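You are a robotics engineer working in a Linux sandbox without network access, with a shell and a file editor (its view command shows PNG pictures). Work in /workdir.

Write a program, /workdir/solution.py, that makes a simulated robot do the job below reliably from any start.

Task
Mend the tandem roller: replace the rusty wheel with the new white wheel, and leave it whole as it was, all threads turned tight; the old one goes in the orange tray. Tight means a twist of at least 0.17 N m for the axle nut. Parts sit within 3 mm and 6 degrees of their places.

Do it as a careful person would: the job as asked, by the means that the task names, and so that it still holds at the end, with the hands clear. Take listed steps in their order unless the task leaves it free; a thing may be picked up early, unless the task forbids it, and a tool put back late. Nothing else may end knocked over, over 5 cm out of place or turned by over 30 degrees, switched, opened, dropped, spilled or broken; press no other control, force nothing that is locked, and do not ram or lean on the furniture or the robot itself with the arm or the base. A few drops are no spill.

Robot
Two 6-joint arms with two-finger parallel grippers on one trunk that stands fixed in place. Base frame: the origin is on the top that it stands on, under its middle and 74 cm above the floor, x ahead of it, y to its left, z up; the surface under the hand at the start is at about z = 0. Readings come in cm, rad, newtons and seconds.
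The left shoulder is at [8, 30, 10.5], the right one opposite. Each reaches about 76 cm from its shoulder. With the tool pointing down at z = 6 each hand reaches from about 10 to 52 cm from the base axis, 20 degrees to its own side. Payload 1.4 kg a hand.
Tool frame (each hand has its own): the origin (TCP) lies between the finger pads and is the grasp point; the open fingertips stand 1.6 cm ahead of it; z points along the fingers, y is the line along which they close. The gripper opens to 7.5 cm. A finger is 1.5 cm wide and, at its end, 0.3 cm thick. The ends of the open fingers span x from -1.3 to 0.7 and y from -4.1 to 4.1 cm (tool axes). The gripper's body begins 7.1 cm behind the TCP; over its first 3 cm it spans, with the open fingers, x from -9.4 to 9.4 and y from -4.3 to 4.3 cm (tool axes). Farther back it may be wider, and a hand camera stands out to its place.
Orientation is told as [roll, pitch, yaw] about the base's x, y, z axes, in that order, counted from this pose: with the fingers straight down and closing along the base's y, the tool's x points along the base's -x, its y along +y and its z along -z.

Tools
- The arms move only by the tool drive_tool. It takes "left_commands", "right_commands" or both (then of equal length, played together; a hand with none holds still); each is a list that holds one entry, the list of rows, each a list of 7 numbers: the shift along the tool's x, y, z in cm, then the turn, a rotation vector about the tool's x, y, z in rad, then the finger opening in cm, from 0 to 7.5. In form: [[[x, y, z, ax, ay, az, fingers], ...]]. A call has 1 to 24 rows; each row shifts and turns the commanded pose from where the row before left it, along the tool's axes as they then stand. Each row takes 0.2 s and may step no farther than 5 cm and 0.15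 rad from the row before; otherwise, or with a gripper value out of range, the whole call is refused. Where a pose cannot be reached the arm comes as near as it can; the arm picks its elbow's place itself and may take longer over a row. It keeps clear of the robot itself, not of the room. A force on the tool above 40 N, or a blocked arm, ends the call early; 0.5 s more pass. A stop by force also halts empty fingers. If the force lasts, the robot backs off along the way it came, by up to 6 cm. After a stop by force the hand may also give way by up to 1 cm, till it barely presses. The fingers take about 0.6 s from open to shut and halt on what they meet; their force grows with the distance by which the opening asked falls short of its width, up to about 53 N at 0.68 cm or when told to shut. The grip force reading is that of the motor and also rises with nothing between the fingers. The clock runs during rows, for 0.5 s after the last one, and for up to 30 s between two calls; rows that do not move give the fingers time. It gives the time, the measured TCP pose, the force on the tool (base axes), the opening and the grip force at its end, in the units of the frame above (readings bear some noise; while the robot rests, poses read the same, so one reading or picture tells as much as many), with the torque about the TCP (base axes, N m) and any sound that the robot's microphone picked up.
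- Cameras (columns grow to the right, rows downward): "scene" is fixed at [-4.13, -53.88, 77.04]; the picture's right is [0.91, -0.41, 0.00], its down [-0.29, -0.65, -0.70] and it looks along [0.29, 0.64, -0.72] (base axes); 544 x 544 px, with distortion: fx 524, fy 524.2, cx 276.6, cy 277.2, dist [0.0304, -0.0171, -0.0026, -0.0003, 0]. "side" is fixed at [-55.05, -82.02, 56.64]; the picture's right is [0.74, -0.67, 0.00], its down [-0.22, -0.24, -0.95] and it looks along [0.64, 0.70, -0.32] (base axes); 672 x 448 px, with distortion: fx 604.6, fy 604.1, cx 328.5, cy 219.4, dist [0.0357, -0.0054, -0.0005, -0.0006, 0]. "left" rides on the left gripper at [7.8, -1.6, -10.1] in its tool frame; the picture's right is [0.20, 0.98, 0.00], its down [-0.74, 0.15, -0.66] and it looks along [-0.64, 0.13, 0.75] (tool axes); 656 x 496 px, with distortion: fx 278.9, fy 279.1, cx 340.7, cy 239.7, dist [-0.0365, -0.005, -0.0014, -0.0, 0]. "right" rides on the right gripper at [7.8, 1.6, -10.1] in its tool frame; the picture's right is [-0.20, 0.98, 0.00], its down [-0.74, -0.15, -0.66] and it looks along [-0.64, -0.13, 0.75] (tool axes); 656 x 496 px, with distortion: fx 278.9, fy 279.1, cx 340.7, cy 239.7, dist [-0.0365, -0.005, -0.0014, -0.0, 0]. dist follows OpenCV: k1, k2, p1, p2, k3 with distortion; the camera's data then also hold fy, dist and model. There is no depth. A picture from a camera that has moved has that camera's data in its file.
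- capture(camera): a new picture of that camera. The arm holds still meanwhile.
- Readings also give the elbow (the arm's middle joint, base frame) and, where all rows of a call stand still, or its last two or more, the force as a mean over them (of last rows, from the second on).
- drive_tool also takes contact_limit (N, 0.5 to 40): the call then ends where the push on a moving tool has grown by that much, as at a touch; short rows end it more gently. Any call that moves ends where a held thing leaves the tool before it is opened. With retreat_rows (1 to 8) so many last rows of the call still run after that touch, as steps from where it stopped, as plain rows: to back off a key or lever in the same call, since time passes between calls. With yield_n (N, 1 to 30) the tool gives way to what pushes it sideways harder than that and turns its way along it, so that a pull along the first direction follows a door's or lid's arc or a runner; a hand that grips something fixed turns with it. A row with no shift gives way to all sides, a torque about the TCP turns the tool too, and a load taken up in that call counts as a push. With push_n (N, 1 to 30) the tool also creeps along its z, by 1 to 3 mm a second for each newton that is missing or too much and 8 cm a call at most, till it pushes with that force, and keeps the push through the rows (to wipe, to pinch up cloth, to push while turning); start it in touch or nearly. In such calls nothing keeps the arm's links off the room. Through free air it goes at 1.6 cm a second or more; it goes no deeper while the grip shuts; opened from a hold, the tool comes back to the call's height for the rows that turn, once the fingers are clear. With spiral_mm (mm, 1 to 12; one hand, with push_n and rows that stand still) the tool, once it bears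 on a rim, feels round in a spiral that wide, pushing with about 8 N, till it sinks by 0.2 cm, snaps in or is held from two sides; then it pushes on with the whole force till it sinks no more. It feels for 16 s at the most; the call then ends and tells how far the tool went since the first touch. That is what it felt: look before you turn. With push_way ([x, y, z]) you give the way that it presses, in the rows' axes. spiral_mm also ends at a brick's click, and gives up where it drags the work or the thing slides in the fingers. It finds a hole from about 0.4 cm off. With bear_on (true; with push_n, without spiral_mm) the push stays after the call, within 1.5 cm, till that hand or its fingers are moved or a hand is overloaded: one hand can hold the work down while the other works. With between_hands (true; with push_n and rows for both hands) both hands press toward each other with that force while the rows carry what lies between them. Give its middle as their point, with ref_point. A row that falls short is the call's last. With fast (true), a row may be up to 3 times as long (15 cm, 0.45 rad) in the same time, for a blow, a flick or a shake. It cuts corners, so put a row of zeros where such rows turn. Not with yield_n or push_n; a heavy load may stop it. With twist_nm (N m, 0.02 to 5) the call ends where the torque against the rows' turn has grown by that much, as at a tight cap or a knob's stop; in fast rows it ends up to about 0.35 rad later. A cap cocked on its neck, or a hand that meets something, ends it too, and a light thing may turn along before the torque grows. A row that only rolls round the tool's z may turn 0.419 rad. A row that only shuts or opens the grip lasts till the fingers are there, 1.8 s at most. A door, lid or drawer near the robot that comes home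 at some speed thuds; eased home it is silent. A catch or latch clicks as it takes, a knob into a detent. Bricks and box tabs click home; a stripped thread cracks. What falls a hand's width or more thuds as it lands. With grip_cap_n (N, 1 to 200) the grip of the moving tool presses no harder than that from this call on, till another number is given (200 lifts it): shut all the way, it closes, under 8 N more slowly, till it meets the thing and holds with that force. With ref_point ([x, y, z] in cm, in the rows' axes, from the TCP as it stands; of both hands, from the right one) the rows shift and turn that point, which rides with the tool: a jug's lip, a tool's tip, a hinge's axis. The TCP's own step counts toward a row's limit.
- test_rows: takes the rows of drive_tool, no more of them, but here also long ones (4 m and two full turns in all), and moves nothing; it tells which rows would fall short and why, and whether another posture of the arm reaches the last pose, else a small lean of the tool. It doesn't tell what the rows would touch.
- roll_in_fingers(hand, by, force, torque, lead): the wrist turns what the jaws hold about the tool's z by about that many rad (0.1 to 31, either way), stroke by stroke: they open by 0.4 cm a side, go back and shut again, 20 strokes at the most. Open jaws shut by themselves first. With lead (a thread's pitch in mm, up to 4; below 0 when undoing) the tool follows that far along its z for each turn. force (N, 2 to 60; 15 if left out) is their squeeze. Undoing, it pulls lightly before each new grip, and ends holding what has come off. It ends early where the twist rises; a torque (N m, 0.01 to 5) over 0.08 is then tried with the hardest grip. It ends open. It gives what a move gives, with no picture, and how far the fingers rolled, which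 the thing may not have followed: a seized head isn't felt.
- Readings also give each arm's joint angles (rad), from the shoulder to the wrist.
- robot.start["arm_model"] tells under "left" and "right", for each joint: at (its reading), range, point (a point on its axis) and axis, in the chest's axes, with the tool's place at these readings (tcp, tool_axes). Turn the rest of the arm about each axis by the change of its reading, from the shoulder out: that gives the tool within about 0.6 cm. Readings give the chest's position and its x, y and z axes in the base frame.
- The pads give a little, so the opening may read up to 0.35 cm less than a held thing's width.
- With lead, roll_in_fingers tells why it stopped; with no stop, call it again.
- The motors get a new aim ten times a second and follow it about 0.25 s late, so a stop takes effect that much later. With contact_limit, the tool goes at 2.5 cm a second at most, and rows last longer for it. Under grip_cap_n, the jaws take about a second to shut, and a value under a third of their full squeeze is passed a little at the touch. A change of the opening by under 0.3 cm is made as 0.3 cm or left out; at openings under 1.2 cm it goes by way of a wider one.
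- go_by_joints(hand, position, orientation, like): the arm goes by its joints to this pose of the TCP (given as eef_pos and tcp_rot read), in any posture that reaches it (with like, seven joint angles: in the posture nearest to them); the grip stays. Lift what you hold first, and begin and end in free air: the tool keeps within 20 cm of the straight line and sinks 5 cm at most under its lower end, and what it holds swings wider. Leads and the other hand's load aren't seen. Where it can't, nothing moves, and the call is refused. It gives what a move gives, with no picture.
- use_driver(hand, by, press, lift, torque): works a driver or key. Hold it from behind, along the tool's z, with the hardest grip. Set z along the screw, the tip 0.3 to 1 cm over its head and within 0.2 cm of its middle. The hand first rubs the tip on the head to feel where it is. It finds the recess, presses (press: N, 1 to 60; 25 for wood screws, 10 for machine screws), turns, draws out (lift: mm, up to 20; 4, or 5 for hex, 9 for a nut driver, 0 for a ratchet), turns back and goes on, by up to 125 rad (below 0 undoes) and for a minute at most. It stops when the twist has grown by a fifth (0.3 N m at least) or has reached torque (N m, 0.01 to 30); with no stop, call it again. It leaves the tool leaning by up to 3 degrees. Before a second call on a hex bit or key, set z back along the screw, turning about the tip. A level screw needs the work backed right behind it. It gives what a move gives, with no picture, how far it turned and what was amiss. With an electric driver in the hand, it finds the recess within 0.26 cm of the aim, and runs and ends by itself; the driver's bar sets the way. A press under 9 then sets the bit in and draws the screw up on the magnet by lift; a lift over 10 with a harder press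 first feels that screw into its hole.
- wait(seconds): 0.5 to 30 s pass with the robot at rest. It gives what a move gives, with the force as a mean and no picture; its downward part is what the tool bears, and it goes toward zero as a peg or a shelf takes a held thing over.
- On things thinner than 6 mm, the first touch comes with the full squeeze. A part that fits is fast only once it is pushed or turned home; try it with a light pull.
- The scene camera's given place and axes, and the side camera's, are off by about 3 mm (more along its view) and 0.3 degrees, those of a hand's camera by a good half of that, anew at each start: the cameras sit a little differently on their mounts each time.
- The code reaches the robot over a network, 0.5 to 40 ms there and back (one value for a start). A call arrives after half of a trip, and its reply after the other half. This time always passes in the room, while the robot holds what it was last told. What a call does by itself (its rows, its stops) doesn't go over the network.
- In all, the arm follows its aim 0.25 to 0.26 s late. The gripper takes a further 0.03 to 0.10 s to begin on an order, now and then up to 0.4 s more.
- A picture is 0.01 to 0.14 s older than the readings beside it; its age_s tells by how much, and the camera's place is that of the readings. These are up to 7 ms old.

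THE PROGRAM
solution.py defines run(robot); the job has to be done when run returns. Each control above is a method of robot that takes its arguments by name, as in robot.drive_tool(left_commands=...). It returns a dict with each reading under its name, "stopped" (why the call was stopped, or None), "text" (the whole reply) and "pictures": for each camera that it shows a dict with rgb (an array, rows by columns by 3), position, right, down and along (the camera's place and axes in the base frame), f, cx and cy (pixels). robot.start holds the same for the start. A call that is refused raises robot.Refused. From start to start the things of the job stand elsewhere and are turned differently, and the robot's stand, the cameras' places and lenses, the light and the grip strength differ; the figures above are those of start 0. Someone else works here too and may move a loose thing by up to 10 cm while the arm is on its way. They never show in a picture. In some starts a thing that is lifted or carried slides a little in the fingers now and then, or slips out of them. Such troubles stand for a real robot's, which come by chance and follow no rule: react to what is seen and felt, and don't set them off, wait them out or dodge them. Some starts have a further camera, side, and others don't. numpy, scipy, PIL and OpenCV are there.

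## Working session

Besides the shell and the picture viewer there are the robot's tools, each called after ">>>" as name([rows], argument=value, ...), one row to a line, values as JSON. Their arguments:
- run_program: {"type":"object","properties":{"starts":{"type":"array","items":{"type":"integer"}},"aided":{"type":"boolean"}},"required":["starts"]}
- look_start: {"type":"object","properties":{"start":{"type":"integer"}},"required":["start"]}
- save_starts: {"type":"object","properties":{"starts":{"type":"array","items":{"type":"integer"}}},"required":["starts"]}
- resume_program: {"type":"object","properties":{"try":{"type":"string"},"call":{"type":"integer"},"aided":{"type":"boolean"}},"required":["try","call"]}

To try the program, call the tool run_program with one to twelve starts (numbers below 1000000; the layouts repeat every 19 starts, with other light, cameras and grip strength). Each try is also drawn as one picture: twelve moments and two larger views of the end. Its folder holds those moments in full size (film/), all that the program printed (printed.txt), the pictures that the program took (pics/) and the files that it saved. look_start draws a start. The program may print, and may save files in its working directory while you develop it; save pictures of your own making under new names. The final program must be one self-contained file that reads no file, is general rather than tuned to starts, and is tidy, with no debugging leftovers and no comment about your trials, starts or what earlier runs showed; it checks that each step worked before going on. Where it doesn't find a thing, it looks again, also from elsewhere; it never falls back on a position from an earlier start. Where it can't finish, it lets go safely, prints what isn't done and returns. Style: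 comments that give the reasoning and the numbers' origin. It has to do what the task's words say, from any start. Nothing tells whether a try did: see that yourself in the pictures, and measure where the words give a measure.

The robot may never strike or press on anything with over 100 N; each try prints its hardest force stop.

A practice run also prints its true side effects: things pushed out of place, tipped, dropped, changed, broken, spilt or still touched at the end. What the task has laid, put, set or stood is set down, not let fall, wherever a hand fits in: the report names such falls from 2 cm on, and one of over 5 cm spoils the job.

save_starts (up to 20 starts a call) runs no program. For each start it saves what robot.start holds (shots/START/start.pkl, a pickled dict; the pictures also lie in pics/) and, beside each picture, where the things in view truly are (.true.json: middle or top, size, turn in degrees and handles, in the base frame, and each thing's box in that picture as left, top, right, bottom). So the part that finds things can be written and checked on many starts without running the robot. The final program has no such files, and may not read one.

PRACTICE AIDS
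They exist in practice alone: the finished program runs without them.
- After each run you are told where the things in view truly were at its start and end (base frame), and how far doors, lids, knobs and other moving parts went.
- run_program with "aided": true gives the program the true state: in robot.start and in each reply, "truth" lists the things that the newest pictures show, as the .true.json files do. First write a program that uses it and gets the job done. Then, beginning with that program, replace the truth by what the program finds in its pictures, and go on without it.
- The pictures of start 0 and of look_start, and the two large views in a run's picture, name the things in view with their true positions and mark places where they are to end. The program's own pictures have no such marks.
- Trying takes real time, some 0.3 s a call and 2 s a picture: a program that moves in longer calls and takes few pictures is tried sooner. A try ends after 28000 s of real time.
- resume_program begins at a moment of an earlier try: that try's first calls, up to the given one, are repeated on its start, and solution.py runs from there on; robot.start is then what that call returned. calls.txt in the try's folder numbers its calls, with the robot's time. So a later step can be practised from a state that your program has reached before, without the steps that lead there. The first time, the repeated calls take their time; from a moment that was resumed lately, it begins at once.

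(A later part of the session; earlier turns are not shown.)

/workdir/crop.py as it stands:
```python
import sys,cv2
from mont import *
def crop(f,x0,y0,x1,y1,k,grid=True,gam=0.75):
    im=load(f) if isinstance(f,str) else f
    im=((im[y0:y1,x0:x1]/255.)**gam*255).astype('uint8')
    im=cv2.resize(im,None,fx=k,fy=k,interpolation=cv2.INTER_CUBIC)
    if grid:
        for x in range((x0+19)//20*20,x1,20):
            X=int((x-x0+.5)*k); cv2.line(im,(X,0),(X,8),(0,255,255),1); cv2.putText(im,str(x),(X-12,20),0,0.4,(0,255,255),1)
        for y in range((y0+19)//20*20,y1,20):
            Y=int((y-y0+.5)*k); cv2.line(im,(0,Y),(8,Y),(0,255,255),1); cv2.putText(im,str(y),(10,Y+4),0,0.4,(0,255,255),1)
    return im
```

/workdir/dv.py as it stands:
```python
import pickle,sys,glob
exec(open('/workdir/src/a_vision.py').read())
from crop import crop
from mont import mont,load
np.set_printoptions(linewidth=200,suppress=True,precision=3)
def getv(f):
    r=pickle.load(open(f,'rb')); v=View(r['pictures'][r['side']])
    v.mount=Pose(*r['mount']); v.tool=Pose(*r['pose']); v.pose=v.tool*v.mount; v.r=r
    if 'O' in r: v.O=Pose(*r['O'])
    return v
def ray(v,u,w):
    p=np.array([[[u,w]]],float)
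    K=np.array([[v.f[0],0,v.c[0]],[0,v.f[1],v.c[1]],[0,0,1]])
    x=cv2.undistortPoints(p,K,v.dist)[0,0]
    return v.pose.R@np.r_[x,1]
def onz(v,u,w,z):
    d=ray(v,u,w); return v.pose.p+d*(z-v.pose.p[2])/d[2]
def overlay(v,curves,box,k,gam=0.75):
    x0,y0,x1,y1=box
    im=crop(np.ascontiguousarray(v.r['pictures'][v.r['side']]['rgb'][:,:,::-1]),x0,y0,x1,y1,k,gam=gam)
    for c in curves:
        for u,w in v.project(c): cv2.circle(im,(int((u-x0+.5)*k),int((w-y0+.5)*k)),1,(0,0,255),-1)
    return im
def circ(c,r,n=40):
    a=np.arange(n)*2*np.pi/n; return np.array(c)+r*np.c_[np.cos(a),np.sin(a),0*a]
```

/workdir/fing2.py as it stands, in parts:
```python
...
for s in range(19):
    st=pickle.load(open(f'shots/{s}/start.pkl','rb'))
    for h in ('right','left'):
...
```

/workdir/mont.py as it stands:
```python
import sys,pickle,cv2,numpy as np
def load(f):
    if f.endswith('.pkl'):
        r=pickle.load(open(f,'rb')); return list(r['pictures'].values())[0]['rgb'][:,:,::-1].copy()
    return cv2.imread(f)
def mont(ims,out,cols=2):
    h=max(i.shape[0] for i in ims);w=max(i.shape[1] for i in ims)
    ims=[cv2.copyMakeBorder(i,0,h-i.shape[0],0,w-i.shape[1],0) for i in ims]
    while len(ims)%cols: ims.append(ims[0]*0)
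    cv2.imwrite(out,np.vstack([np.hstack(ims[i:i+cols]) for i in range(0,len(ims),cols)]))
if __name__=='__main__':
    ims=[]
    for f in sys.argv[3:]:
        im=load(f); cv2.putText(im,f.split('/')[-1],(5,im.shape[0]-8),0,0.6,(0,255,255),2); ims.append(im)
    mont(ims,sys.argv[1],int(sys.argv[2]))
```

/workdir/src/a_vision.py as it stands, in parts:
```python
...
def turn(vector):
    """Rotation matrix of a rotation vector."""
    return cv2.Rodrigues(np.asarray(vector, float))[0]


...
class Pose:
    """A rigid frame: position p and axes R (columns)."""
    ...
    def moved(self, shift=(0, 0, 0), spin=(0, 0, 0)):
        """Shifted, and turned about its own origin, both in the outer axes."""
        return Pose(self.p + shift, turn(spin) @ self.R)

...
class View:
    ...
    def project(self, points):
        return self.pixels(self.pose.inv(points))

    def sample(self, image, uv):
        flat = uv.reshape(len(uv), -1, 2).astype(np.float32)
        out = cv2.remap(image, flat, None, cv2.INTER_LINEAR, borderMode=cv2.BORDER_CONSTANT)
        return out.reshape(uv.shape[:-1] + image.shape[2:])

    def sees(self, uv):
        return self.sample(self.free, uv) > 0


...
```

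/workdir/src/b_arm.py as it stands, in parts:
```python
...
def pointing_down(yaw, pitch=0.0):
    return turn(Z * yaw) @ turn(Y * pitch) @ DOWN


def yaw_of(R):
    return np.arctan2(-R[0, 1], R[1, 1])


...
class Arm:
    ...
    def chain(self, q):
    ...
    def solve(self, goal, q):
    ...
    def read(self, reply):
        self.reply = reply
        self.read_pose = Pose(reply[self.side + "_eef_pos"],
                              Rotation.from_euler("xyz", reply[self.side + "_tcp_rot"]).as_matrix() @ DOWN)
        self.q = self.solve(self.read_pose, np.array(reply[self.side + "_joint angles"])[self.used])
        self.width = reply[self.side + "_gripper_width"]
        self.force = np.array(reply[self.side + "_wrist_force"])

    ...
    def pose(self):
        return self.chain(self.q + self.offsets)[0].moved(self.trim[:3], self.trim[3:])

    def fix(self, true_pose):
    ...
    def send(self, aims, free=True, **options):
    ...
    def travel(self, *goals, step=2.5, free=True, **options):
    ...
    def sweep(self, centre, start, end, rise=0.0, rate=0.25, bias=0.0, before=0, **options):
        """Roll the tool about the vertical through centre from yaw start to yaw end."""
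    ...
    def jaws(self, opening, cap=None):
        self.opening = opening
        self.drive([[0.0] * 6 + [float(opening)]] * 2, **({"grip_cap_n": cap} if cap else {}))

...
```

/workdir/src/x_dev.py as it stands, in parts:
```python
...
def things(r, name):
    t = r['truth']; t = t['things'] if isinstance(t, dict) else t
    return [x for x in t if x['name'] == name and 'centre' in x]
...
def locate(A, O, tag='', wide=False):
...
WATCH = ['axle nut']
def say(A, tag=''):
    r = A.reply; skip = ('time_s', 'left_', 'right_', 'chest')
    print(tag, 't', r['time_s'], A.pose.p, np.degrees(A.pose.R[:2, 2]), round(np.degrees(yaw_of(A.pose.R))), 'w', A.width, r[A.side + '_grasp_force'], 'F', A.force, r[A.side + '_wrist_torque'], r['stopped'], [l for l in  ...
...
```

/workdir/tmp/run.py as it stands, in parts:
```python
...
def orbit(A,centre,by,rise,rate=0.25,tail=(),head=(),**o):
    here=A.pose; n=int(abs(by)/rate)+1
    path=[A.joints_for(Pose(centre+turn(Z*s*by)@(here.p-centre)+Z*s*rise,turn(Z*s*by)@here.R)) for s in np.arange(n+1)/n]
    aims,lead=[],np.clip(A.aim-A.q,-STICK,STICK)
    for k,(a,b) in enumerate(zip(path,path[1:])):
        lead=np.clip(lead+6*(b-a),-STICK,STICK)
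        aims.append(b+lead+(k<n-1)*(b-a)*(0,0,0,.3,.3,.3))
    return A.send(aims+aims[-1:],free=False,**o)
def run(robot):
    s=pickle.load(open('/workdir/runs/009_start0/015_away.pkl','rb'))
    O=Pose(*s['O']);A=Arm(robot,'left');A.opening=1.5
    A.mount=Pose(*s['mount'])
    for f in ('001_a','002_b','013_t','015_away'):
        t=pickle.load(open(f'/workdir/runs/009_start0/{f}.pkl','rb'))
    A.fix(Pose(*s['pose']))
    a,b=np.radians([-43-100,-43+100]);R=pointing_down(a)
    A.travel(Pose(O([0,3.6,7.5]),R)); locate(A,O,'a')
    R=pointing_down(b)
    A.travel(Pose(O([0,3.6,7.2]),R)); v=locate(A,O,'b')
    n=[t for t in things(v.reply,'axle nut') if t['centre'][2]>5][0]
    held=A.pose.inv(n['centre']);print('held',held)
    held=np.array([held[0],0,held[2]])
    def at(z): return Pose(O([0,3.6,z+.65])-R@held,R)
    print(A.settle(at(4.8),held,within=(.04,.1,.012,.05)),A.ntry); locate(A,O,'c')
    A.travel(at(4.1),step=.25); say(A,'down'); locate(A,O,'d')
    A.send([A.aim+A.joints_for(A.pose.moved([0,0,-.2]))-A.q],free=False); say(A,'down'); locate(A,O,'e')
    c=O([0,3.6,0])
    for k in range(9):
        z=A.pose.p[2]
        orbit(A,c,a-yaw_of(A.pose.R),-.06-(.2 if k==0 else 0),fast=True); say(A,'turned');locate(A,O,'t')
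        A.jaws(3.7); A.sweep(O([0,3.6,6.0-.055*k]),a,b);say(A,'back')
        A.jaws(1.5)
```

```bash
cd /workdir && python3 - <<'EOF'
s=open('tmp/run.py').read()
s=s[:s.index('def run')]+'''def run(robot):
    import glob
    fs=sorted(glob.glob('/workdir/runs/011_start0/0*.pkl'))
    s=pickle.load(open(fs[-1],'rb'))
    O=Pose(*s['O']);A=Arm(robot,'left');A.opening=1.5
    A.mount=Pose(*s['mount'])
    for f in fs:
        t=pickle.load(open(f,'rb'))
    B=Arm(robot,'left')
    A.fix(Pose([32.82,4.56,5.37],pointing_down(np.radians(57)))); A.fixes=[]
    locate(A,O,'a'); A.fixes=A.fixes[-1:]; locate(A,O,'a')
    a,b=np.radians([-43-100,-43+100])
    c=O([0,3.6,0])
    for k,by in enumerate((-190,-150)):
        orbit(A,c,np.radians(by),-.05,fast=True); say(A,'turned');locate(A,O,'t')
        A.jaws(3.7); A.sweep(O([0,3.6,5.45]),yaw_of(A.pose.R),b);say(A,'back')
        A.jaws(1.5)
    WATCH[:]=[]
    for k in range(26):
        d=np.radians(-5 if k<9 else -3)
        here=A.chain(A.aim+A.offsets)[0]; g=Pose(c+turn(Z*d)@(here.p-c),turn(Z*d)@here.R)
        A.send([A.solve(g,A.aim+A.offsets)-A.offsets],free=False)
        r=A.reply; n=[t for t in things(r,'axle nut') if t['centre'][1]>2]
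        print(k,round(np.degrees(yaw_of(A.pose.R)),1),'lag',np.round((A.aim-A.q)*1000),r['left_wrist_torque'],A.width,n[0]['yaw'],n[0]['centre'],[l for l in r['text'].split('\\n') if 'sound' in l or 'crack' in l])
        if abs(r['left_wrist_torque'][2])>.42: break
    A.jaws(3.7); A.travel(A.pose.moved([0,0,3]));WATCH[:]=['axle nut'];locate(A,O,'end')
'''
open('tmp/run.py','w').write(s)
EOF
cat src/a_vision.py src/b_arm.py src/x_dev.py tmp/run.py > solution.py
```

```text
(no output)
```

>>> resume_program(try="011_start0", call=202, aided=true)

```text
start 0: the program ran to its end; ended at 327 s after 34 calls; force stops 0; side effects: none; picture: runs/012_start0/film.png
truly, at the start (base frame, cm): white wheel middle [32.8, 4.6, 2.4], turned -90.0 degrees; white wheel middle [18.0, 23.2, 0.8], turned -49.0 degrees; side plate middle [33.5, 1.0, 4.1], turned -90.0 degrees; axle nut middle [32.8, 4.6, 4.2], turned -90.0 degrees; axle nut middle [32.8, -2.6, 4.2], turned -90.0 degrees; rusty wheel middle [32.8, -2.6, 2.4], turned -90.0 degrees; orange tray top [32.8, -22.5, 0.4], turned -90.0 degrees; orange tray middle [32.8, -22.5, 1.5], turned -90.0 degrees; plate gasket middle [35.8, -43.5, 2.0], turned 0.0 degrees; parts board middle [33.8, -46.5, 0.9], turned -90.0 degrees; plate nut middle [22.0, -40.7, 1.5], turned -90.0 degrees; backplate middle [35.8, -50.7, 2.1], turned 0.0 degrees; plate nut middle [22.0, -46.3, 1.5], turned -90.0 degrees; thumb turn middle [22.0, -52.1, 1.9], turned -90.0 degrees; leaflet middle [59.7, 1.9, 13.3], turned -90.0 degrees; door offcut middle [37.8, -69.0, 3.2], turned -90.0 degrees
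truly, at the end (base frame, cm): white wheel middle [32.8, 4.6, 2.4], turned -90.0 degrees; white wheel middle [18.0, 23.2, 0.8], turned -49.0 degrees; side plate middle [33.5, 1.0, 4.1], turned -90.0 degrees; axle nut middle [32.8, 4.6, 4.2], turned -87.0 degrees; axle nut middle [32.8, -2.6, 4.2], turned -90.0 degrees; rusty wheel middle [32.8, -2.6, 2.4], turned -90.0 degrees; orange tray top [32.8, -22.5, 0.4], turned -90.0 degrees; orange tray middle [32.8, -22.5, 1.5], turned -90.0 degrees; plate gasket middle [35.8, -43.5, 2.0], turned 0.0 degrees; parts board middle [33.8, -46.5, 0.9], turned -90.0 degrees; plate nut middle [22.0, -40.7, 1.5], turned -90.0 degrees; backplate middle [35.8, -50.7, 2.1], turned 0.0 degrees; leaflet middle [59.7, 1.9, 13.3], turned -90.0 degrees; plate nut middle [22.0, -46.3, 1.5], turned -90.0 degrees; thumb turn middle [22.0, -52.1, 1.9], turned -90.0 degrees; door offcut middle [37.8, -69.0, 3.2], turned -90.0 degrees
.6, 4.2], -90.0, 0)]
back t 299.4 [32.82  4.8   5.69] [ 0.44 -0.64] 57 w 3.74 0.0 F [ 3.1 -3.  -0.7] [0.04, 0.04, -0.04] None []
turned t 304.0 [32.85  4.53  5.82] [-0.49 -0.33] -90 w 2.24 51.8 F [ 3.2 -4.4  0.9] [-0.2, -0.11, 0.07] None []
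look t 94 0.95 corr [-0.01  0.03 -0.06] [ 0.11 -0.11  0.07] at [0.04 3.56 5.76] tilt [-0.38 -0.23] w 2.24 [('axle n', [32.8, 4.6, 4.3], -24.0, 0), ('axle n', [32.8, -2.6, 4.2], -90.0, 0)]
back t 308.6 [32.76  4.91  5.7 ] [ 0.6  -0.55] 57 w 3.67 0.2 F [ 4.  -3.2  0.9] [0.03, 0.05, -0.04] None []
0 55.5 lag [  1.  18. -22.  19.   8. -43.] [0.19, 0.4, 0.05] 2.24 -26.0 [32.8, 4.6, 4.3] []
1 50.9 lag [ -0.  27. -37.  31.   8. -52.] [0.19, 0.38, 0.05] 2.24 -30.0 [32.8, 4.6, 4.3] []
2 45.8 lag [ -0.  28. -38.  32.   8. -50.] [0.13, 0.27, 0.09] 2.24 -35.0 [32.8, 4.6, 4.3] []
3 40.7 lag [  2.  28. -38.  31.  12. -46.] [0.27, 0.23, 0.05] 2.24 -40.0 [32.8, 4.6, 4.3] []
4 35.6 lag [  3.  27. -36.  29.  14. -44.] [0.19, 0.1, 0.09] 2.24 -45.0 [32.8, 4.6, 4.3] []
5 30.5 lag [  4.  25. -33.  26.  16. -41.] [-0.02, -0.02, 0.09] 2.24 -50.0 [32.8, 4.6, 4.3] []
6 26.0 lag [  5.  31. -42.  32.  16. -48.] [0.33, 0.3, 0.1] 2.24 -55.0 [32.8, 4.6, 4.3] []
7 20.8 lag [  4.  28. -37.  27.  14. -46.] [-0.05, -0.06, 0.11] 2.24 -59.0 [32.8, 4.6, 4.3] []
8 16.3 lag [  6.  35. -47.  35.  16. -53.] [0.26, 0.19, 0.07] 2.24 -63.0 [32.8, 4.6, 4.2] []
9 12.8 lag [  5.  27. -35.  24.  14. -45.] [0.22, 0.19, 0.15] 2.24 -66.0 [32.8, 4.6, 4.2] []
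10 10.0 lag [  6.  33. -43.  32.  13. -48.] [0.29, 0.22, 0.11] 2.24 -69.0 [32.8, 4.6, 4.2] []
11 7.1 lag [  7.  31. -39.  28.  15. -49.] [0.3, 0.23, 0.16] 2.24 -71.0 [32.8, 4.6, 4.2] []
12 4.1 lag [  5.  35. -45.  33.  14. -50.] [0.01, 0.08, 0.17] 2.24 -73.0 [32.8, 4.6, 4.2] []
13 1.2 lag [  7.  32. -42.  30.  15. -51.] [0.25, 0.1, 0.19] 2.24 -76.0 [32.8, 4.6, 4.2] []
14 -1.4 lag [  7.  37. -48.  35.  13. -57.] [0.22, 0.11, 0.27] 2.24 -78.0 [32.8, 4.6, 4.2] []
15 -4.3 lag [  6.  31. -38.  25.  12. -61.] [0.07, 0.08, 0.27] 2.21 -80.0 [32.8, 4.6, 4.2] []
16 -6.9 lag [  8.  35. -44.  30.  13. -65.] [0.22, 0.14, 0.33] 2.21 -82.0 [32.8, 4.6, 4.2] []
17 -9.6 lag [  7.  40. -51.  36.  12. -71.] [0.22, 0.11, 0.36] 2.21 -85.0 [32.8, 4.6, 4.2] []
18 -12.6 lag [  8.  31. -39.  25.  12. -71.] [0.23, 0.12, 0.44] 2.21 -87.0 [32.8, 4.6, 4.2] []
look end 161 0.95 corr [-0.1   0.05  0.08] [ 0.22 -0.2  -0.25] at [0.54 3.6  9.72] tilt [ 2.93 -3.09] w 3.71 [('axle n', [32.8, 4.6, 4.2], -87.0, 0), ('axle n', [32.8, -2.6, 4.2], -90.0, 0)]
```

```bash
cd /workdir; sed -n 200,216p runs/012_start0/calls.txt; python3 - <<'EOF'
s=open('tmp/run.py').read()
s=s[:s.index('def run')]+'''def run(robot):
    import glob
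    fs=sorted(glob.glob('/workdir/runs/011_start0/0*.pkl'))
    s=pickle.load(open(fs[-1],'rb'))
    O=Pose(*s['O']);A=Arm(robot,'left');A.opening=1.5
    A.mount=Pose(*s['mount'])
    A.fix(Pose([32.82,4.56,5.37],pointing_down(np.radians(57)))); A.fixes=[]
    locate(A,O,'a'); A.fixes=A.fixes[-1:]; locate(A,O,'a')
    a,b=np.radians([-43-100,-43+100])
    c=O([0,3.6,0])
    for k,by in enumerate((-190,-100,-190)):
        ok=orbit(A,c,np.radians(by),-.05,fast=True,twist_nm=.12); say(A,'turned');locate(A,O,'t')
        if k==2: break
        A.jaws(3.7); A.sweep(O([0,3.6,5.45]),yaw_of(A.pose.R),b);say(A,'back')
        A.jaws(1.5)
    WATCH[:]=[]
    for k in range(20):
        d=np.radians(-4)
        here=A.chain(A.aim+A.offsets)[0]; g=Pose(c+turn(Z*d)@(here.p-c),turn(Z*d)@here.R)
        A.send([A.solve(g,A.aim+A.offsets)-A.offsets],free=False)
        r=A.reply; n=[t for t in things(r,'axle nut') if t['centre'][1]>2]
        print(k,round(np.degrees(yaw_of(A.pose.R)),1),r['left_wrist_torque'][2],A.width,n[0]['yaw'],[l for l in r['text'].split('\\n') if not l.startswith(('time','left','right','chest'))])
    A.jaws(3.7); A.travel(A.pose.moved([0,0,3]));WATCH[:]=['axle nut'];locate(A,O,'end')
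'''
open('tmp/run.py','w').write(s)
EOF
cat src/a_vision.py src/b_arm.py src/x_dev.py tmp/run.py > solution.py
```

```text
200 285.2 s drive_tool
201 288.8 s drive_tool
202 290.5 s drive_tool
203 290.5 s capture
204 290.7 s capture
205 294.2 s drive_tool
206 294.3 s capture
207 295.9 s drive_tool
208 299.4 s drive_tool
209 301.1 s drive_tool
210 304.0 s drive_tool
211 304.1 s capture
212 305.6 s drive_tool
213 308.6 s drive_tool
214 310.2 s drive_tool
215 311.1 s drive_tool
216 311.8 s drive_tool
```

>>> resume_program(try="011_start0", call=202, aided=true)

```text
start 0: the program ran to its end; ended at 332 s after 37 calls; force stops 0; side effects: none; picture: runs/013_start0/film.png
truly, at the start (base frame, cm): white wheel middle [32.8, 4.6, 2.4], turned -90.0 degrees; white wheel middle [18.0, 23.2, 0.8], turned -49.0 degrees; side plate middle [33.5, 1.0, 4.1], turned -90.0 degrees; axle nut middle [32.8, 4.6, 4.2], turned -90.0 degrees; axle nut middle [32.8, -2.6, 4.2], turned -90.0 degrees; rusty wheel middle [32.8, -2.6, 2.4], turned -90.0 degrees; orange tray top [32.8, -22.5, 0.4], turned -90.0 degrees; orange tray middle [32.8, -22.5, 1.5], turned -90.0 degrees; plate gasket middle [35.8, -43.5, 2.0], turned 0.0 degrees; parts board middle [33.8, -46.5, 0.9], turned -90.0 degrees; plate nut middle [22.0, -40.7, 1.5], turned -90.0 degrees; backplate middle [35.8, -50.7, 2.1], turned 0.0 degrees; plate nut middle [22.0, -46.3, 1.5], turned -90.0 degrees; thumb turn middle [22.0, -52.1, 1.9], turned -90.0 degrees; leaflet middle [59.7, 1.9, 13.3], turned -90.0 degrees; door offcut middle [37.8, -69.0, 3.2], turned -90.0 degrees
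truly, at the end (base frame, cm): white wheel middle [32.8, 4.6, 2.4], turned -90.0 degrees; white wheel middle [18.0, 23.2, 0.8], turned -49.0 degrees; side plate middle [33.5, 1.0, 4.1], turned -90.0 degrees; axle nut middle [32.8, 4.6, 4.2], turned -100.0 degrees; axle nut middle [32.8, -2.6, 4.2], turned -90.0 degrees; rusty wheel middle [32.8, -2.6, 2.4], turned -90.0 degrees; orange tray top [32.8, -22.5, 0.4], turned -90.0 degrees; orange tray middle [32.8, -22.5, 1.5], turned -90.0 degrees; plate gasket middle [35.8, -43.5, 2.0], turned 0.0 degrees; parts board middle [33.8, -46.5, 0.9], turned -90.0 degrees; plate nut middle [22.0, -40.7, 1.5], turned -90.0 degrees; backplate middle [35.8, -50.7, 2.1], turned 0.0 degrees; plate nut middle [22.0, -46.3, 1.5], turned -90.0 degrees; leaflet middle [59.7, 1.9, 13.3], turned -90.0 degrees; thumb turn middle [22.0, -52.1, 1.9], turned -90.0 degrees; door offcut middle [37.8, -69.0, 3.2], turned -90.0 degrees
  3.52  5.47] tilt [0.09 0.69] w 2.24 [('axle n', [32.8, 4.6, 4.4], -50.0, 0), ('axle n', [32.8, -2.6, 4.2], -90.0, 0)]
look a 66 1.0 corr [ 0.   -0.01  0.  ] [0.02 0.01 0.  ] at [-0.07  3.51  5.47] tilt [0.08 0.71] w 2.24 [('axle n', [32.8, 4.6, 4.4], -50.0, 0), ('axle n', [32.8, -2.6, 4.2], -90.0, 0)]
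turned t 295.4 [32.76  4.66  5.51] [-0.21 -1.71] -131 w 2.24 53.1 F [ 2.8 -2.4  0.2] [-0.15, -0.03, 0.03] None []
look t 107 0.87 corr [ 0.14  0.04 -0.1 ] [-0.37  0.11  0.4 ] at [0.1  3.7  5.41] tilt [-0.31 -2.08] w 2.24 [('axle n', [32.8, 4.6, 4.3], 123.0, 0), ('axle n', [32.8, -2.6, 4.2], -90.0, 0)]
back t 300.6 [32.8   4.8   5.65] [ 0.42 -0.52] 57 w 3.74 0.1 F [ 4.6 -3.7  0.8] [-0.01, 0.06, -0.09] None []
turned t 305.2 [32.83  4.51  5.75] [-0.84 -1.17] -40 w 2.28 52.3 F [-5.6  4.7 -0.1] [-0.11, -0.13, 0.08] None []
look t 139 0.91 corr [ 0.04  0.09 -0.03] [ 0.18 -0.41 -0.04] at [0.07 3.6  5.72] tilt [-0.42 -0.99] w 2.28 [('axle n', [32.8, 4.6, 4.3], 26.0, 0), ('axle n', [32.8, -2.6, 4.2], -90.0, 0)]
back t 309.0 [32.89  4.81  5.66] [ 0.17 -0.66] 58 w 3.67 0.1 F [ 3.7 -3.3  0.9] [0.02, 0.05, -0.03] None []
turned t 313.4 [32.97  4.72  5.81] [-0.69  0.  ] -50 w 2.28 43.0 F [ 0.4  0.4 -0.4] [0.02, -0.02, -0.22] stopped in row 9 (left hand): the torque grew by the amount asked; the commanded pose is now the measured one ['stopped in row 9 (left hand): the torque grew by the amount asked; the commanded pose is now the measured one']
look t 128 0.92 corr [-0.17 -0.14  0.03] [ 0.27  0.11 -0.7 ] at [0.   3.58 5.83] tilt [-0.8   0.29] w 2.28 [('axle n', [32.8, 4.6, 4.2], -85.0, 0), ('axle n', [32.8, -2.6, 4.2], -90.0, 0)]
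0 -49.1 0.12 2.24 -85.0 []
1 -50.7 0.41 2.24 -87.0 []
2 -54.2 0.43 2.24 -90.0 []
3 -57.7 0.58 2.24 -93.0 []
4 -61.7 0.52 2.28 -95.0 []
5 -66.5 0.4 2.28 -95.0 []
6 -71.1 0.28 2.28 -95.0 []
7 -75.8 0.23 2.24 -95.0 []
8 -79.9 0.25 2.21 -95.0 []
9 -82.4 0.5 2.21 -96.0 []
10 -85.7 0.6 2.21 -97.0 []
11 -89.4 0.67 2.24 -99.0 []
12 -93.7 0.55 2.24 -99.0 []
13 -98.2 0.45 2.24 -99.0 []
14 -104.1 0.17 2.21 -99.0 []
15 -107.8 0.26 2.18 -99.0 []
16 -111.2 0.37 2.18 -100.0 []
17 -115.6 0.25 2.18 -100.0 []
18 -121.6 -0.01 1.56 -100.0 ['stopped in row 1 (left hand): the held thing left the tool; the commanded pose is now the measured one']
19 -123.4 0.04 1.56 -100.0 []
look end 105 1.0 corr [ 0.04 -0.08 -0.07] [-0.5   0.01  0.44] at [-0.71  2.13  8.25] tilt [-1.96 -0.84] w 3.67 [('axle n', [32.8, 4.6, 4.2], -100.0, 0), ('axle n', [32.8, -2.6, 4.2], -90.0, 0)]
```

```bash
cd /workdir && cat > tmp/rect.py <<'EOF'
from dv import *
import json
ims=[]
for s in range(19):
    st=pickle.load(open(f'shots/{s}/start.pkl','rb')); v=View(st['pictures']['scene'])
    xs=np.arange(60,-4,-.25); ys=np.arange(45,-45,-.25)
    P=np.stack(np.broadcast_arrays(xs[:,None],ys[None,:],1.5),-1)
    im=v.sample(v.rgb,v.project(P))[:,:,::-1].astype('uint8').copy()
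    T=json.load(open(f'shots/{s}/pics/000_scene.true.json'))['things']
    w=[t['centre'][:2] for t in T if t['name']=='white wheel' and t['centre'][2]<1]
    n=[t['centre'][:2] for t in T if t['name']=='side plate']
    l=[t['centre'][:2] for t in T if t['name']=='leaflet']
    print(s,'cam',v.pose.p.round(),'f',round(v.f[0]),'wheel',w,'plate',n,'leaf',l)
    cv2.putText(im,str(s),(3,18),0,.6,(0,255,255),2); ims.append(im)
mont(ims,'tmp/m.png',5)
EOF
python3 -c "exec(open('tmp/rect.py').read())"
```

```text
0 cam [ -4. -54.  77.] f 524 wheel [[18.0, 23.2]] plate [[33.5, 1.0]] leaf [[59.7, 1.9]]
1 cam [11. 26. 93.] f 645 wheel [[26.7, 9.3]] plate [[38.5, 6.0]] leaf [[61.5, -1.4]]
2 cam [-23. -65.  64.] f 515 wheel [[12.4, 9.2]] plate [[28.5, 1.0]] leaf [[50.8, 13.8], [53.9, -69.0]]
3 cam [-62.  69.  79.] f 727 wheel [[13.1, 2.0]] plate [[33.5, 1.0]] leaf [[54.3, 7.4], [58.9, -69.0]]
4 cam [-14. -44.  78.] f 727 wheel [[42.8, 15.4]] plate [[33.5, 11.0]] leaf [[59.3, 19.6]]
5 cam [-18.  46.  70.] f 691 wheel [[35.9, 10.5]] plate [[28.5, 1.0]] leaf [[53.2, 2.9]]
6 cam [-12.  34.  82.] f 727 wheel [[21.1, 6.3]] plate [[33.5, 1.0]] leaf [[53.9, 11.8], [58.9, -69.0]]
7 cam [-13.  46.  76.] f 727 wheel [[26.6, -4.2]] plate [[38.5, 1.0]] leaf [[60.5, -7.4]]
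8 cam [-36. -70.  92.] f 727 wheel [[22.0, 16.6]] plate [[33.5, 1.0]] leaf [[57.4, 6.4]]
9 cam [-12.  42.  83.] f 660 wheel [[23.2, 21.3]] plate [[33.5, 1.0]] leaf [[53.0, -7.9], [58.9, -69.0]]
10 cam [-12. -46.  82.] f 663 wheel [[25.5, 11.7]] plate [[38.5, 6.0]] leaf [[56.1, 17.3]]
11 cam [ -5. -57.  74.] f 573 wheel [[21.5, 8.7]] plate [[33.5, 11.0]] leaf [[55.9, 14.2]]
12 cam [-33.  45.  67.] f 574 wheel [[17.8, 8.9]] plate [[33.5, 11.0]] leaf [[52.4, 20.5]]
13 cam [-14. -38.  84.] f 563 wheel [[19.9, 23.0]] plate [[28.5, 1.0]] leaf [[51.3, -0.5], [53.9, -69.0]]
14 cam [-15. -43.  81.] f 622 wheel [[22.0, 30.0]] plate [[28.5, 6.0]] leaf [[47.6, 3.3], [53.9, -64.0]]
15 cam [-45.  72.  82.] f 727 wheel [[25.5, -7.5]] plate [[33.5, 1.0]] leaf [[54.8, 9.5], [58.9, -69.0]]
16 cam [-19.  67.  60.] f 518 wheel [[11.0, 7.1]] plate [[28.5, 1.0]] leaf [[51.0, 0.0], [53.9, -69.0]]
17 cam [-25. -44.  74.] f 727 wheel [[21.5, 18.6]] plate [[38.5, 6.0]] leaf [[62.1, 10.3]]
18 cam [  3. -46.  86.] f 664 wheel [[16.4, 13.4]] plate [[28.5, 6.0]] leaf [[49.0, 16.2]]
```

View /workdir/tmp/m.png

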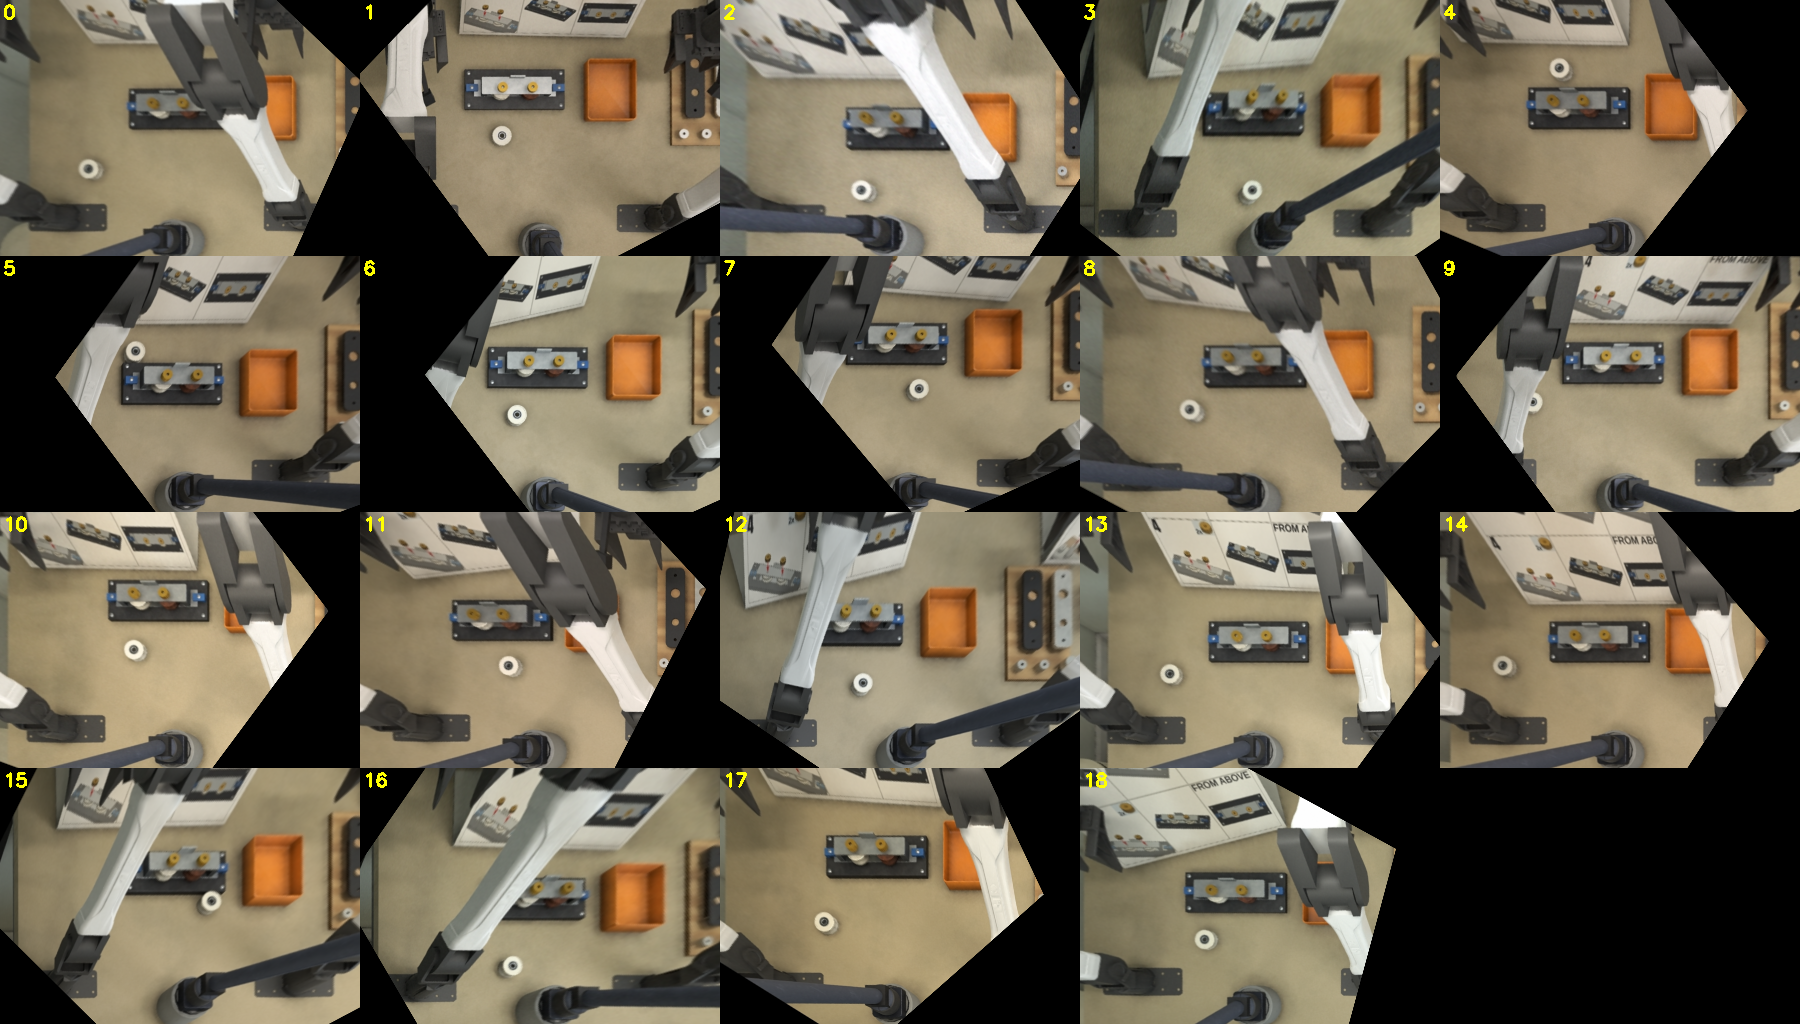

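```bash
cd /workdir && python3 -c "
from crop import *
a=crop('runs/003_start0/m.pkl',0,0,656,360,1.3)
b=crop('runs/009_start0/002_b.pkl',230,20,540,300,2.7)
c=crop('runs/009_start0/013_t.pkl',150,0,460,280,2.7)
d=crop('runs/003_start0/e.pkl',0,0,656,360,1.3)
mont([a,d,b,c],'tmp/m.png',2)
"; python3 -c "
import pickle
r=pickle.load(open('/workdir/runs/003_start0/m.pkl','rb'));print(r.keys())"
```

```text
dict_keys(['stopped', 'text', 'taken', 'truth', 'pictures'])
```

View /workdir/tmp/m.png

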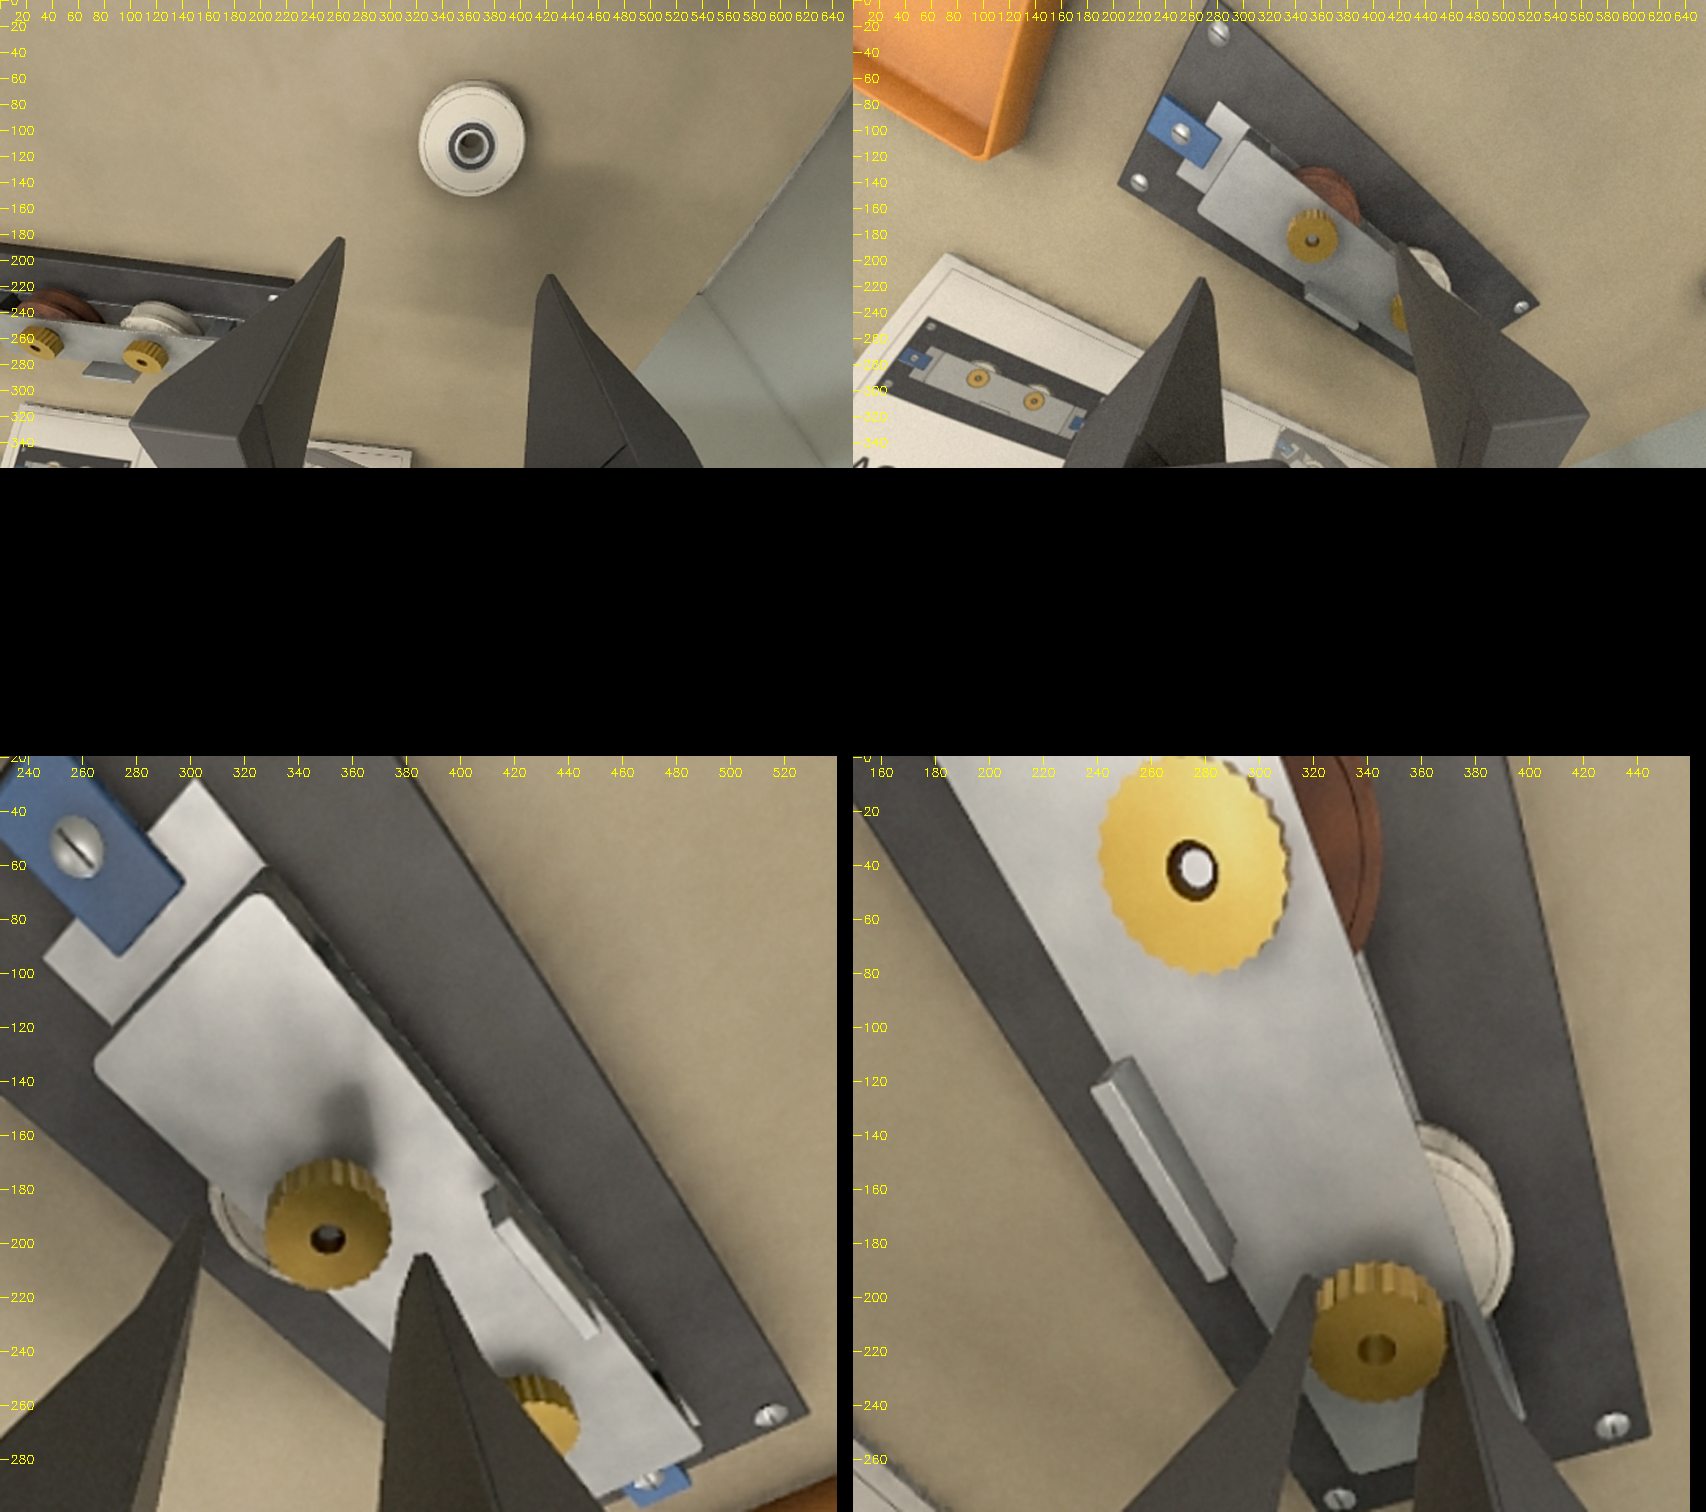

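```bash
cd /workdir && cat > tmp/col.py <<'EOF'
from dv import *
import json
np.set_printoptions(precision=2)
for s in range(19):
    st=pickle.load(open(f'shots/{s}/start.pkl','rb')); v=View(st['pictures']['scene'])
    T=json.load(open(f'shots/{s}/pics/000_scene.true.json'))['things']
    P=np.stack(np.broadcast_arrays(np.arange(10,36,.5)[:,None],np.arange(-25,25,.5)[None,:],0.),-1); uv=v.project(P)
    tab=np.median(v.sample(v.rgb,uv)[v.sees(uv)],0)
    w=np.array([t['centre'] for t in T if t['name']=='white wheel' and t['centre'][2]<1][0])
    o=np.array([t['centre'] for t in T if t['name']=='side plate'][0])-(0.7,0,4.1)
    def f(pts):
        c=np.median(v.sample(v.rgb,v.project(np.array(pts,float))).reshape(-1,3),0); r=np.log((c+3)/(tab+3))
        return '%5.2f %5.2f %5.2f'%(r.mean(),r[2]-r[0],r[1]-r[0])
    print('%2d'%s,tab.round(),'| wh',f(circ(w+(0,0,.8),1.7)),'| ring',f(circ(w+(0,0,.8),.8)),'| nut',f(np.vstack([circ(o+(0,y,4.9),.8) for y in(3.6,-3.6)])),'| pl',f(o+[(1,y,3.6) for y in (-7,-6,0,6,7)]),'| base',f(o+[(-3.8,y,1.2) for y in range(-9,9)]),'| cl',f(o+[(.7,y,2) for y in (-11.7,11.7,-9.8,9.8)]),'| tr',f(circ(o+(0,-23.5,1),3)),'| ru',f(o+[(-2,-3.6,3.2),(-2.3,-3.6,2.4)]))
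EOF
python3 -c "exec(open('tmp/col.py').read())"
```

```text
 0 [161. 146. 113.] | wh  0.32  0.20  0.06 | ring -0.45  0.24  0.10 | nut -0.42 -0.62 -0.13 | pl -0.20  0.22  0.08 | base -0.98  0.30  0.08 | cl -0.61  0.57  0.22 | tr -0.17 -0.95 -0.41 | ru -0.90 -0.40 -0.36
 1 [157. 141. 113.] | wh  0.42  0.21  0.07 | ring  0.19  0.26  0.08 | nut  0.07 -0.40 -0.05 | pl  0.33  0.29  0.10 | base -0.69  0.26  0.07 | cl -0.35  0.85  0.36 | tr -0.18 -0.81 -0.38 | ru -0.86 -0.37 -0.33
 2 [174. 159. 135.] | wh  0.42  0.20  0.08 | ring -0.28  0.25  0.11 | nut -0.57 -0.77 -0.15 | pl -0.16  0.27  0.09 | base -0.98  0.30  0.10 | cl -0.15  0.57  0.21 | tr -0.18 -1.01 -0.38 | ru -1.13 -0.30 -0.27
 3 [153. 143. 113.] | wh  0.41  0.20  0.08 | ring -0.08  0.26  0.10 | nut -0.17 -0.30 -0.04 | pl  0.06  0.30  0.12 | base -1.08  0.33  0.11 | cl -0.27  0.60  0.23 | tr -0.18 -1.06 -0.41 | ru -0.94 -0.29 -0.26
 4 [158. 139. 110.] | wh  0.41  0.20  0.07 | ring -0.27  0.24  0.09 | nut -0.52 -0.73 -0.15 | pl -0.16  0.31  0.11 | base -0.96  0.31  0.09 | cl -0.43  1.10  0.52 | tr -0.23 -0.98 -0.42 | ru -0.89 -0.36 -0.32
 5 [148. 129. 105.] | wh  0.31  0.21  0.10 | ring  0.21  0.24  0.11 | nut -0.18 -0.33  0.03 | pl  0.05  0.31  0.14 | base -0.85  0.32  0.12 | cl -0.14  0.55  0.28 | tr -0.19 -0.95 -0.40 | ru -1.00 -0.04 -0.13
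 6 [168. 157. 129.] | wh  0.37  0.21  0.07 | ring  0.31  0.26  0.09 | nut -0.16 -0.32 -0.00 | pl  0.14  0.29  0.11 | base -0.87  0.30  0.09 | cl -0.42  0.90  0.39 | tr -0.15 -0.89 -0.40 | ru -0.71 -0.17 -0.21
 7 [159. 146. 117.] | wh  0.41  0.19  0.06 | ring -0.17  0.31  0.10 | nut -0.51 -0.76 -0.15 | pl  0.04  0.29  0.09 | base -0.91  0.28  0.07 | cl -0.60  0.71  0.28 | tr -0.25 -1.02 -0.44 | ru -1.09 -0.38 -0.34
 8 [159. 144. 114.] | wh  0.10  0.18  0.05 | ring  0.28  0.22  0.08 | nut -0.45 -0.49 -0.04 | pl -0.17  0.14  0.02 | base -1.05  0.30  0.09 | cl  0.01  0.43  0.13 | tr -0.22 -1.04 -0.40 | ru -1.05 -0.35 -0.32
 9 [168. 154. 124.] | wh  0.31  0.20  0.06 | ring  0.15  0.26  0.09 | nut -0.18 -0.45 -0.03 | pl  0.10  0.29  0.10 | base -0.82  0.28  0.08 | cl -0.40  0.86  0.39 | tr -0.15 -0.91 -0.41 | ru -0.99 -0.08 -0.19
10 [192. 172. 133.] | wh  0.38  0.25  0.08 | ring -0.40  0.24  0.09 | nut -0.42 -0.72 -0.13 | pl -0.11  0.28  0.10 | base -0.97  0.27  0.08 | cl -0.44  1.03  0.45 | tr -0.67  0.26  0.08 | ru -0.96 -0.41 -0.35
11 [172. 153. 121.] | wh  0.25  0.15  0.05 | ring  0.01  0.22  0.07 | nut -0.38 -0.13 -0.01 | pl -0.21  0.29  0.11 | base -1.03  0.29  0.08 | cl  0.00  0.29  0.10 | tr -0.55  0.24  0.07 | ru -0.99 -0.14 -0.20
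12 [164. 153. 130.] | wh  0.37  0.17  0.07 | ring -0.02  0.27  0.11 | nut -0.18 -0.20 -0.03 | pl  0.04  0.28  0.12 | base -1.01  0.31  0.10 | cl -0.06  0.24  0.10 | tr -0.25 -1.05 -0.42 | ru -0.89 -0.21 -0.24
13 [167. 152. 120.] | wh  0.33  0.18  0.06 | ring -0.39  0.28  0.11 | nut -0.24 -0.49 -0.06 | pl  0.03  0.32  0.11 | base -0.87  0.31  0.09 | cl -0.39  1.03  0.49 | tr  0.22 -0.13 -0.26 | ru -0.80 -0.37 -0.33
14 [159. 136. 105.] | wh  0.16  0.18  0.09 | ring -0.25  0.23  0.11 | nut -0.30 -0.47 -0.02 | pl -0.03  0.32  0.14 | base -0.94  0.33  0.12 | cl -0.42  1.02  0.49 | tr -0.16 -0.92 -0.37 | ru -0.80 -0.37 -0.32
15 [167. 152. 118.] | wh -0.09  0.09  0.03 | ring  0.39  0.20  0.06 | nut -0.30 -0.45  0.01 | pl  0.04  0.30  0.11 | base -1.49  0.06  0.01 | cl -0.65  0.57  0.19 | tr -0.22 -1.04 -0.43 | ru -1.15  0.05 -0.08
16 [158. 145. 115.] | wh  0.50  0.22  0.08 | ring -0.04  0.29  0.11 | nut -0.34 -0.49 -0.04 | pl -0.04  0.23  0.06 | base -0.93  0.32  0.12 | cl -0.05  0.33  0.12 | tr -0.15 -0.98 -0.40 | ru -0.89 -0.37 -0.32
17 [172. 153. 113.] | wh  0.39  0.20  0.06 | ring -0.41  0.33  0.10 | nut -0.48 -0.83 -0.15 | pl -0.10  0.27  0.07 | base -1.02  0.29  0.07 | cl -0.44  1.10  0.51 | tr -0.14 -0.74 -0.40 | ru -0.97 -0.35 -0.34
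18 [144. 135. 106.] | wh  0.18  0.16  0.05 | ring  0.37  0.20  0.07 | nut -0.32 -0.44 -0.09 | pl  0.08  0.28  0.10 | base -0.73  0.04  0.02 | cl -0.44  0.95  0.41 | tr -0.33  0.26  0.08 | ru -0.91  0.14 -0.03
```

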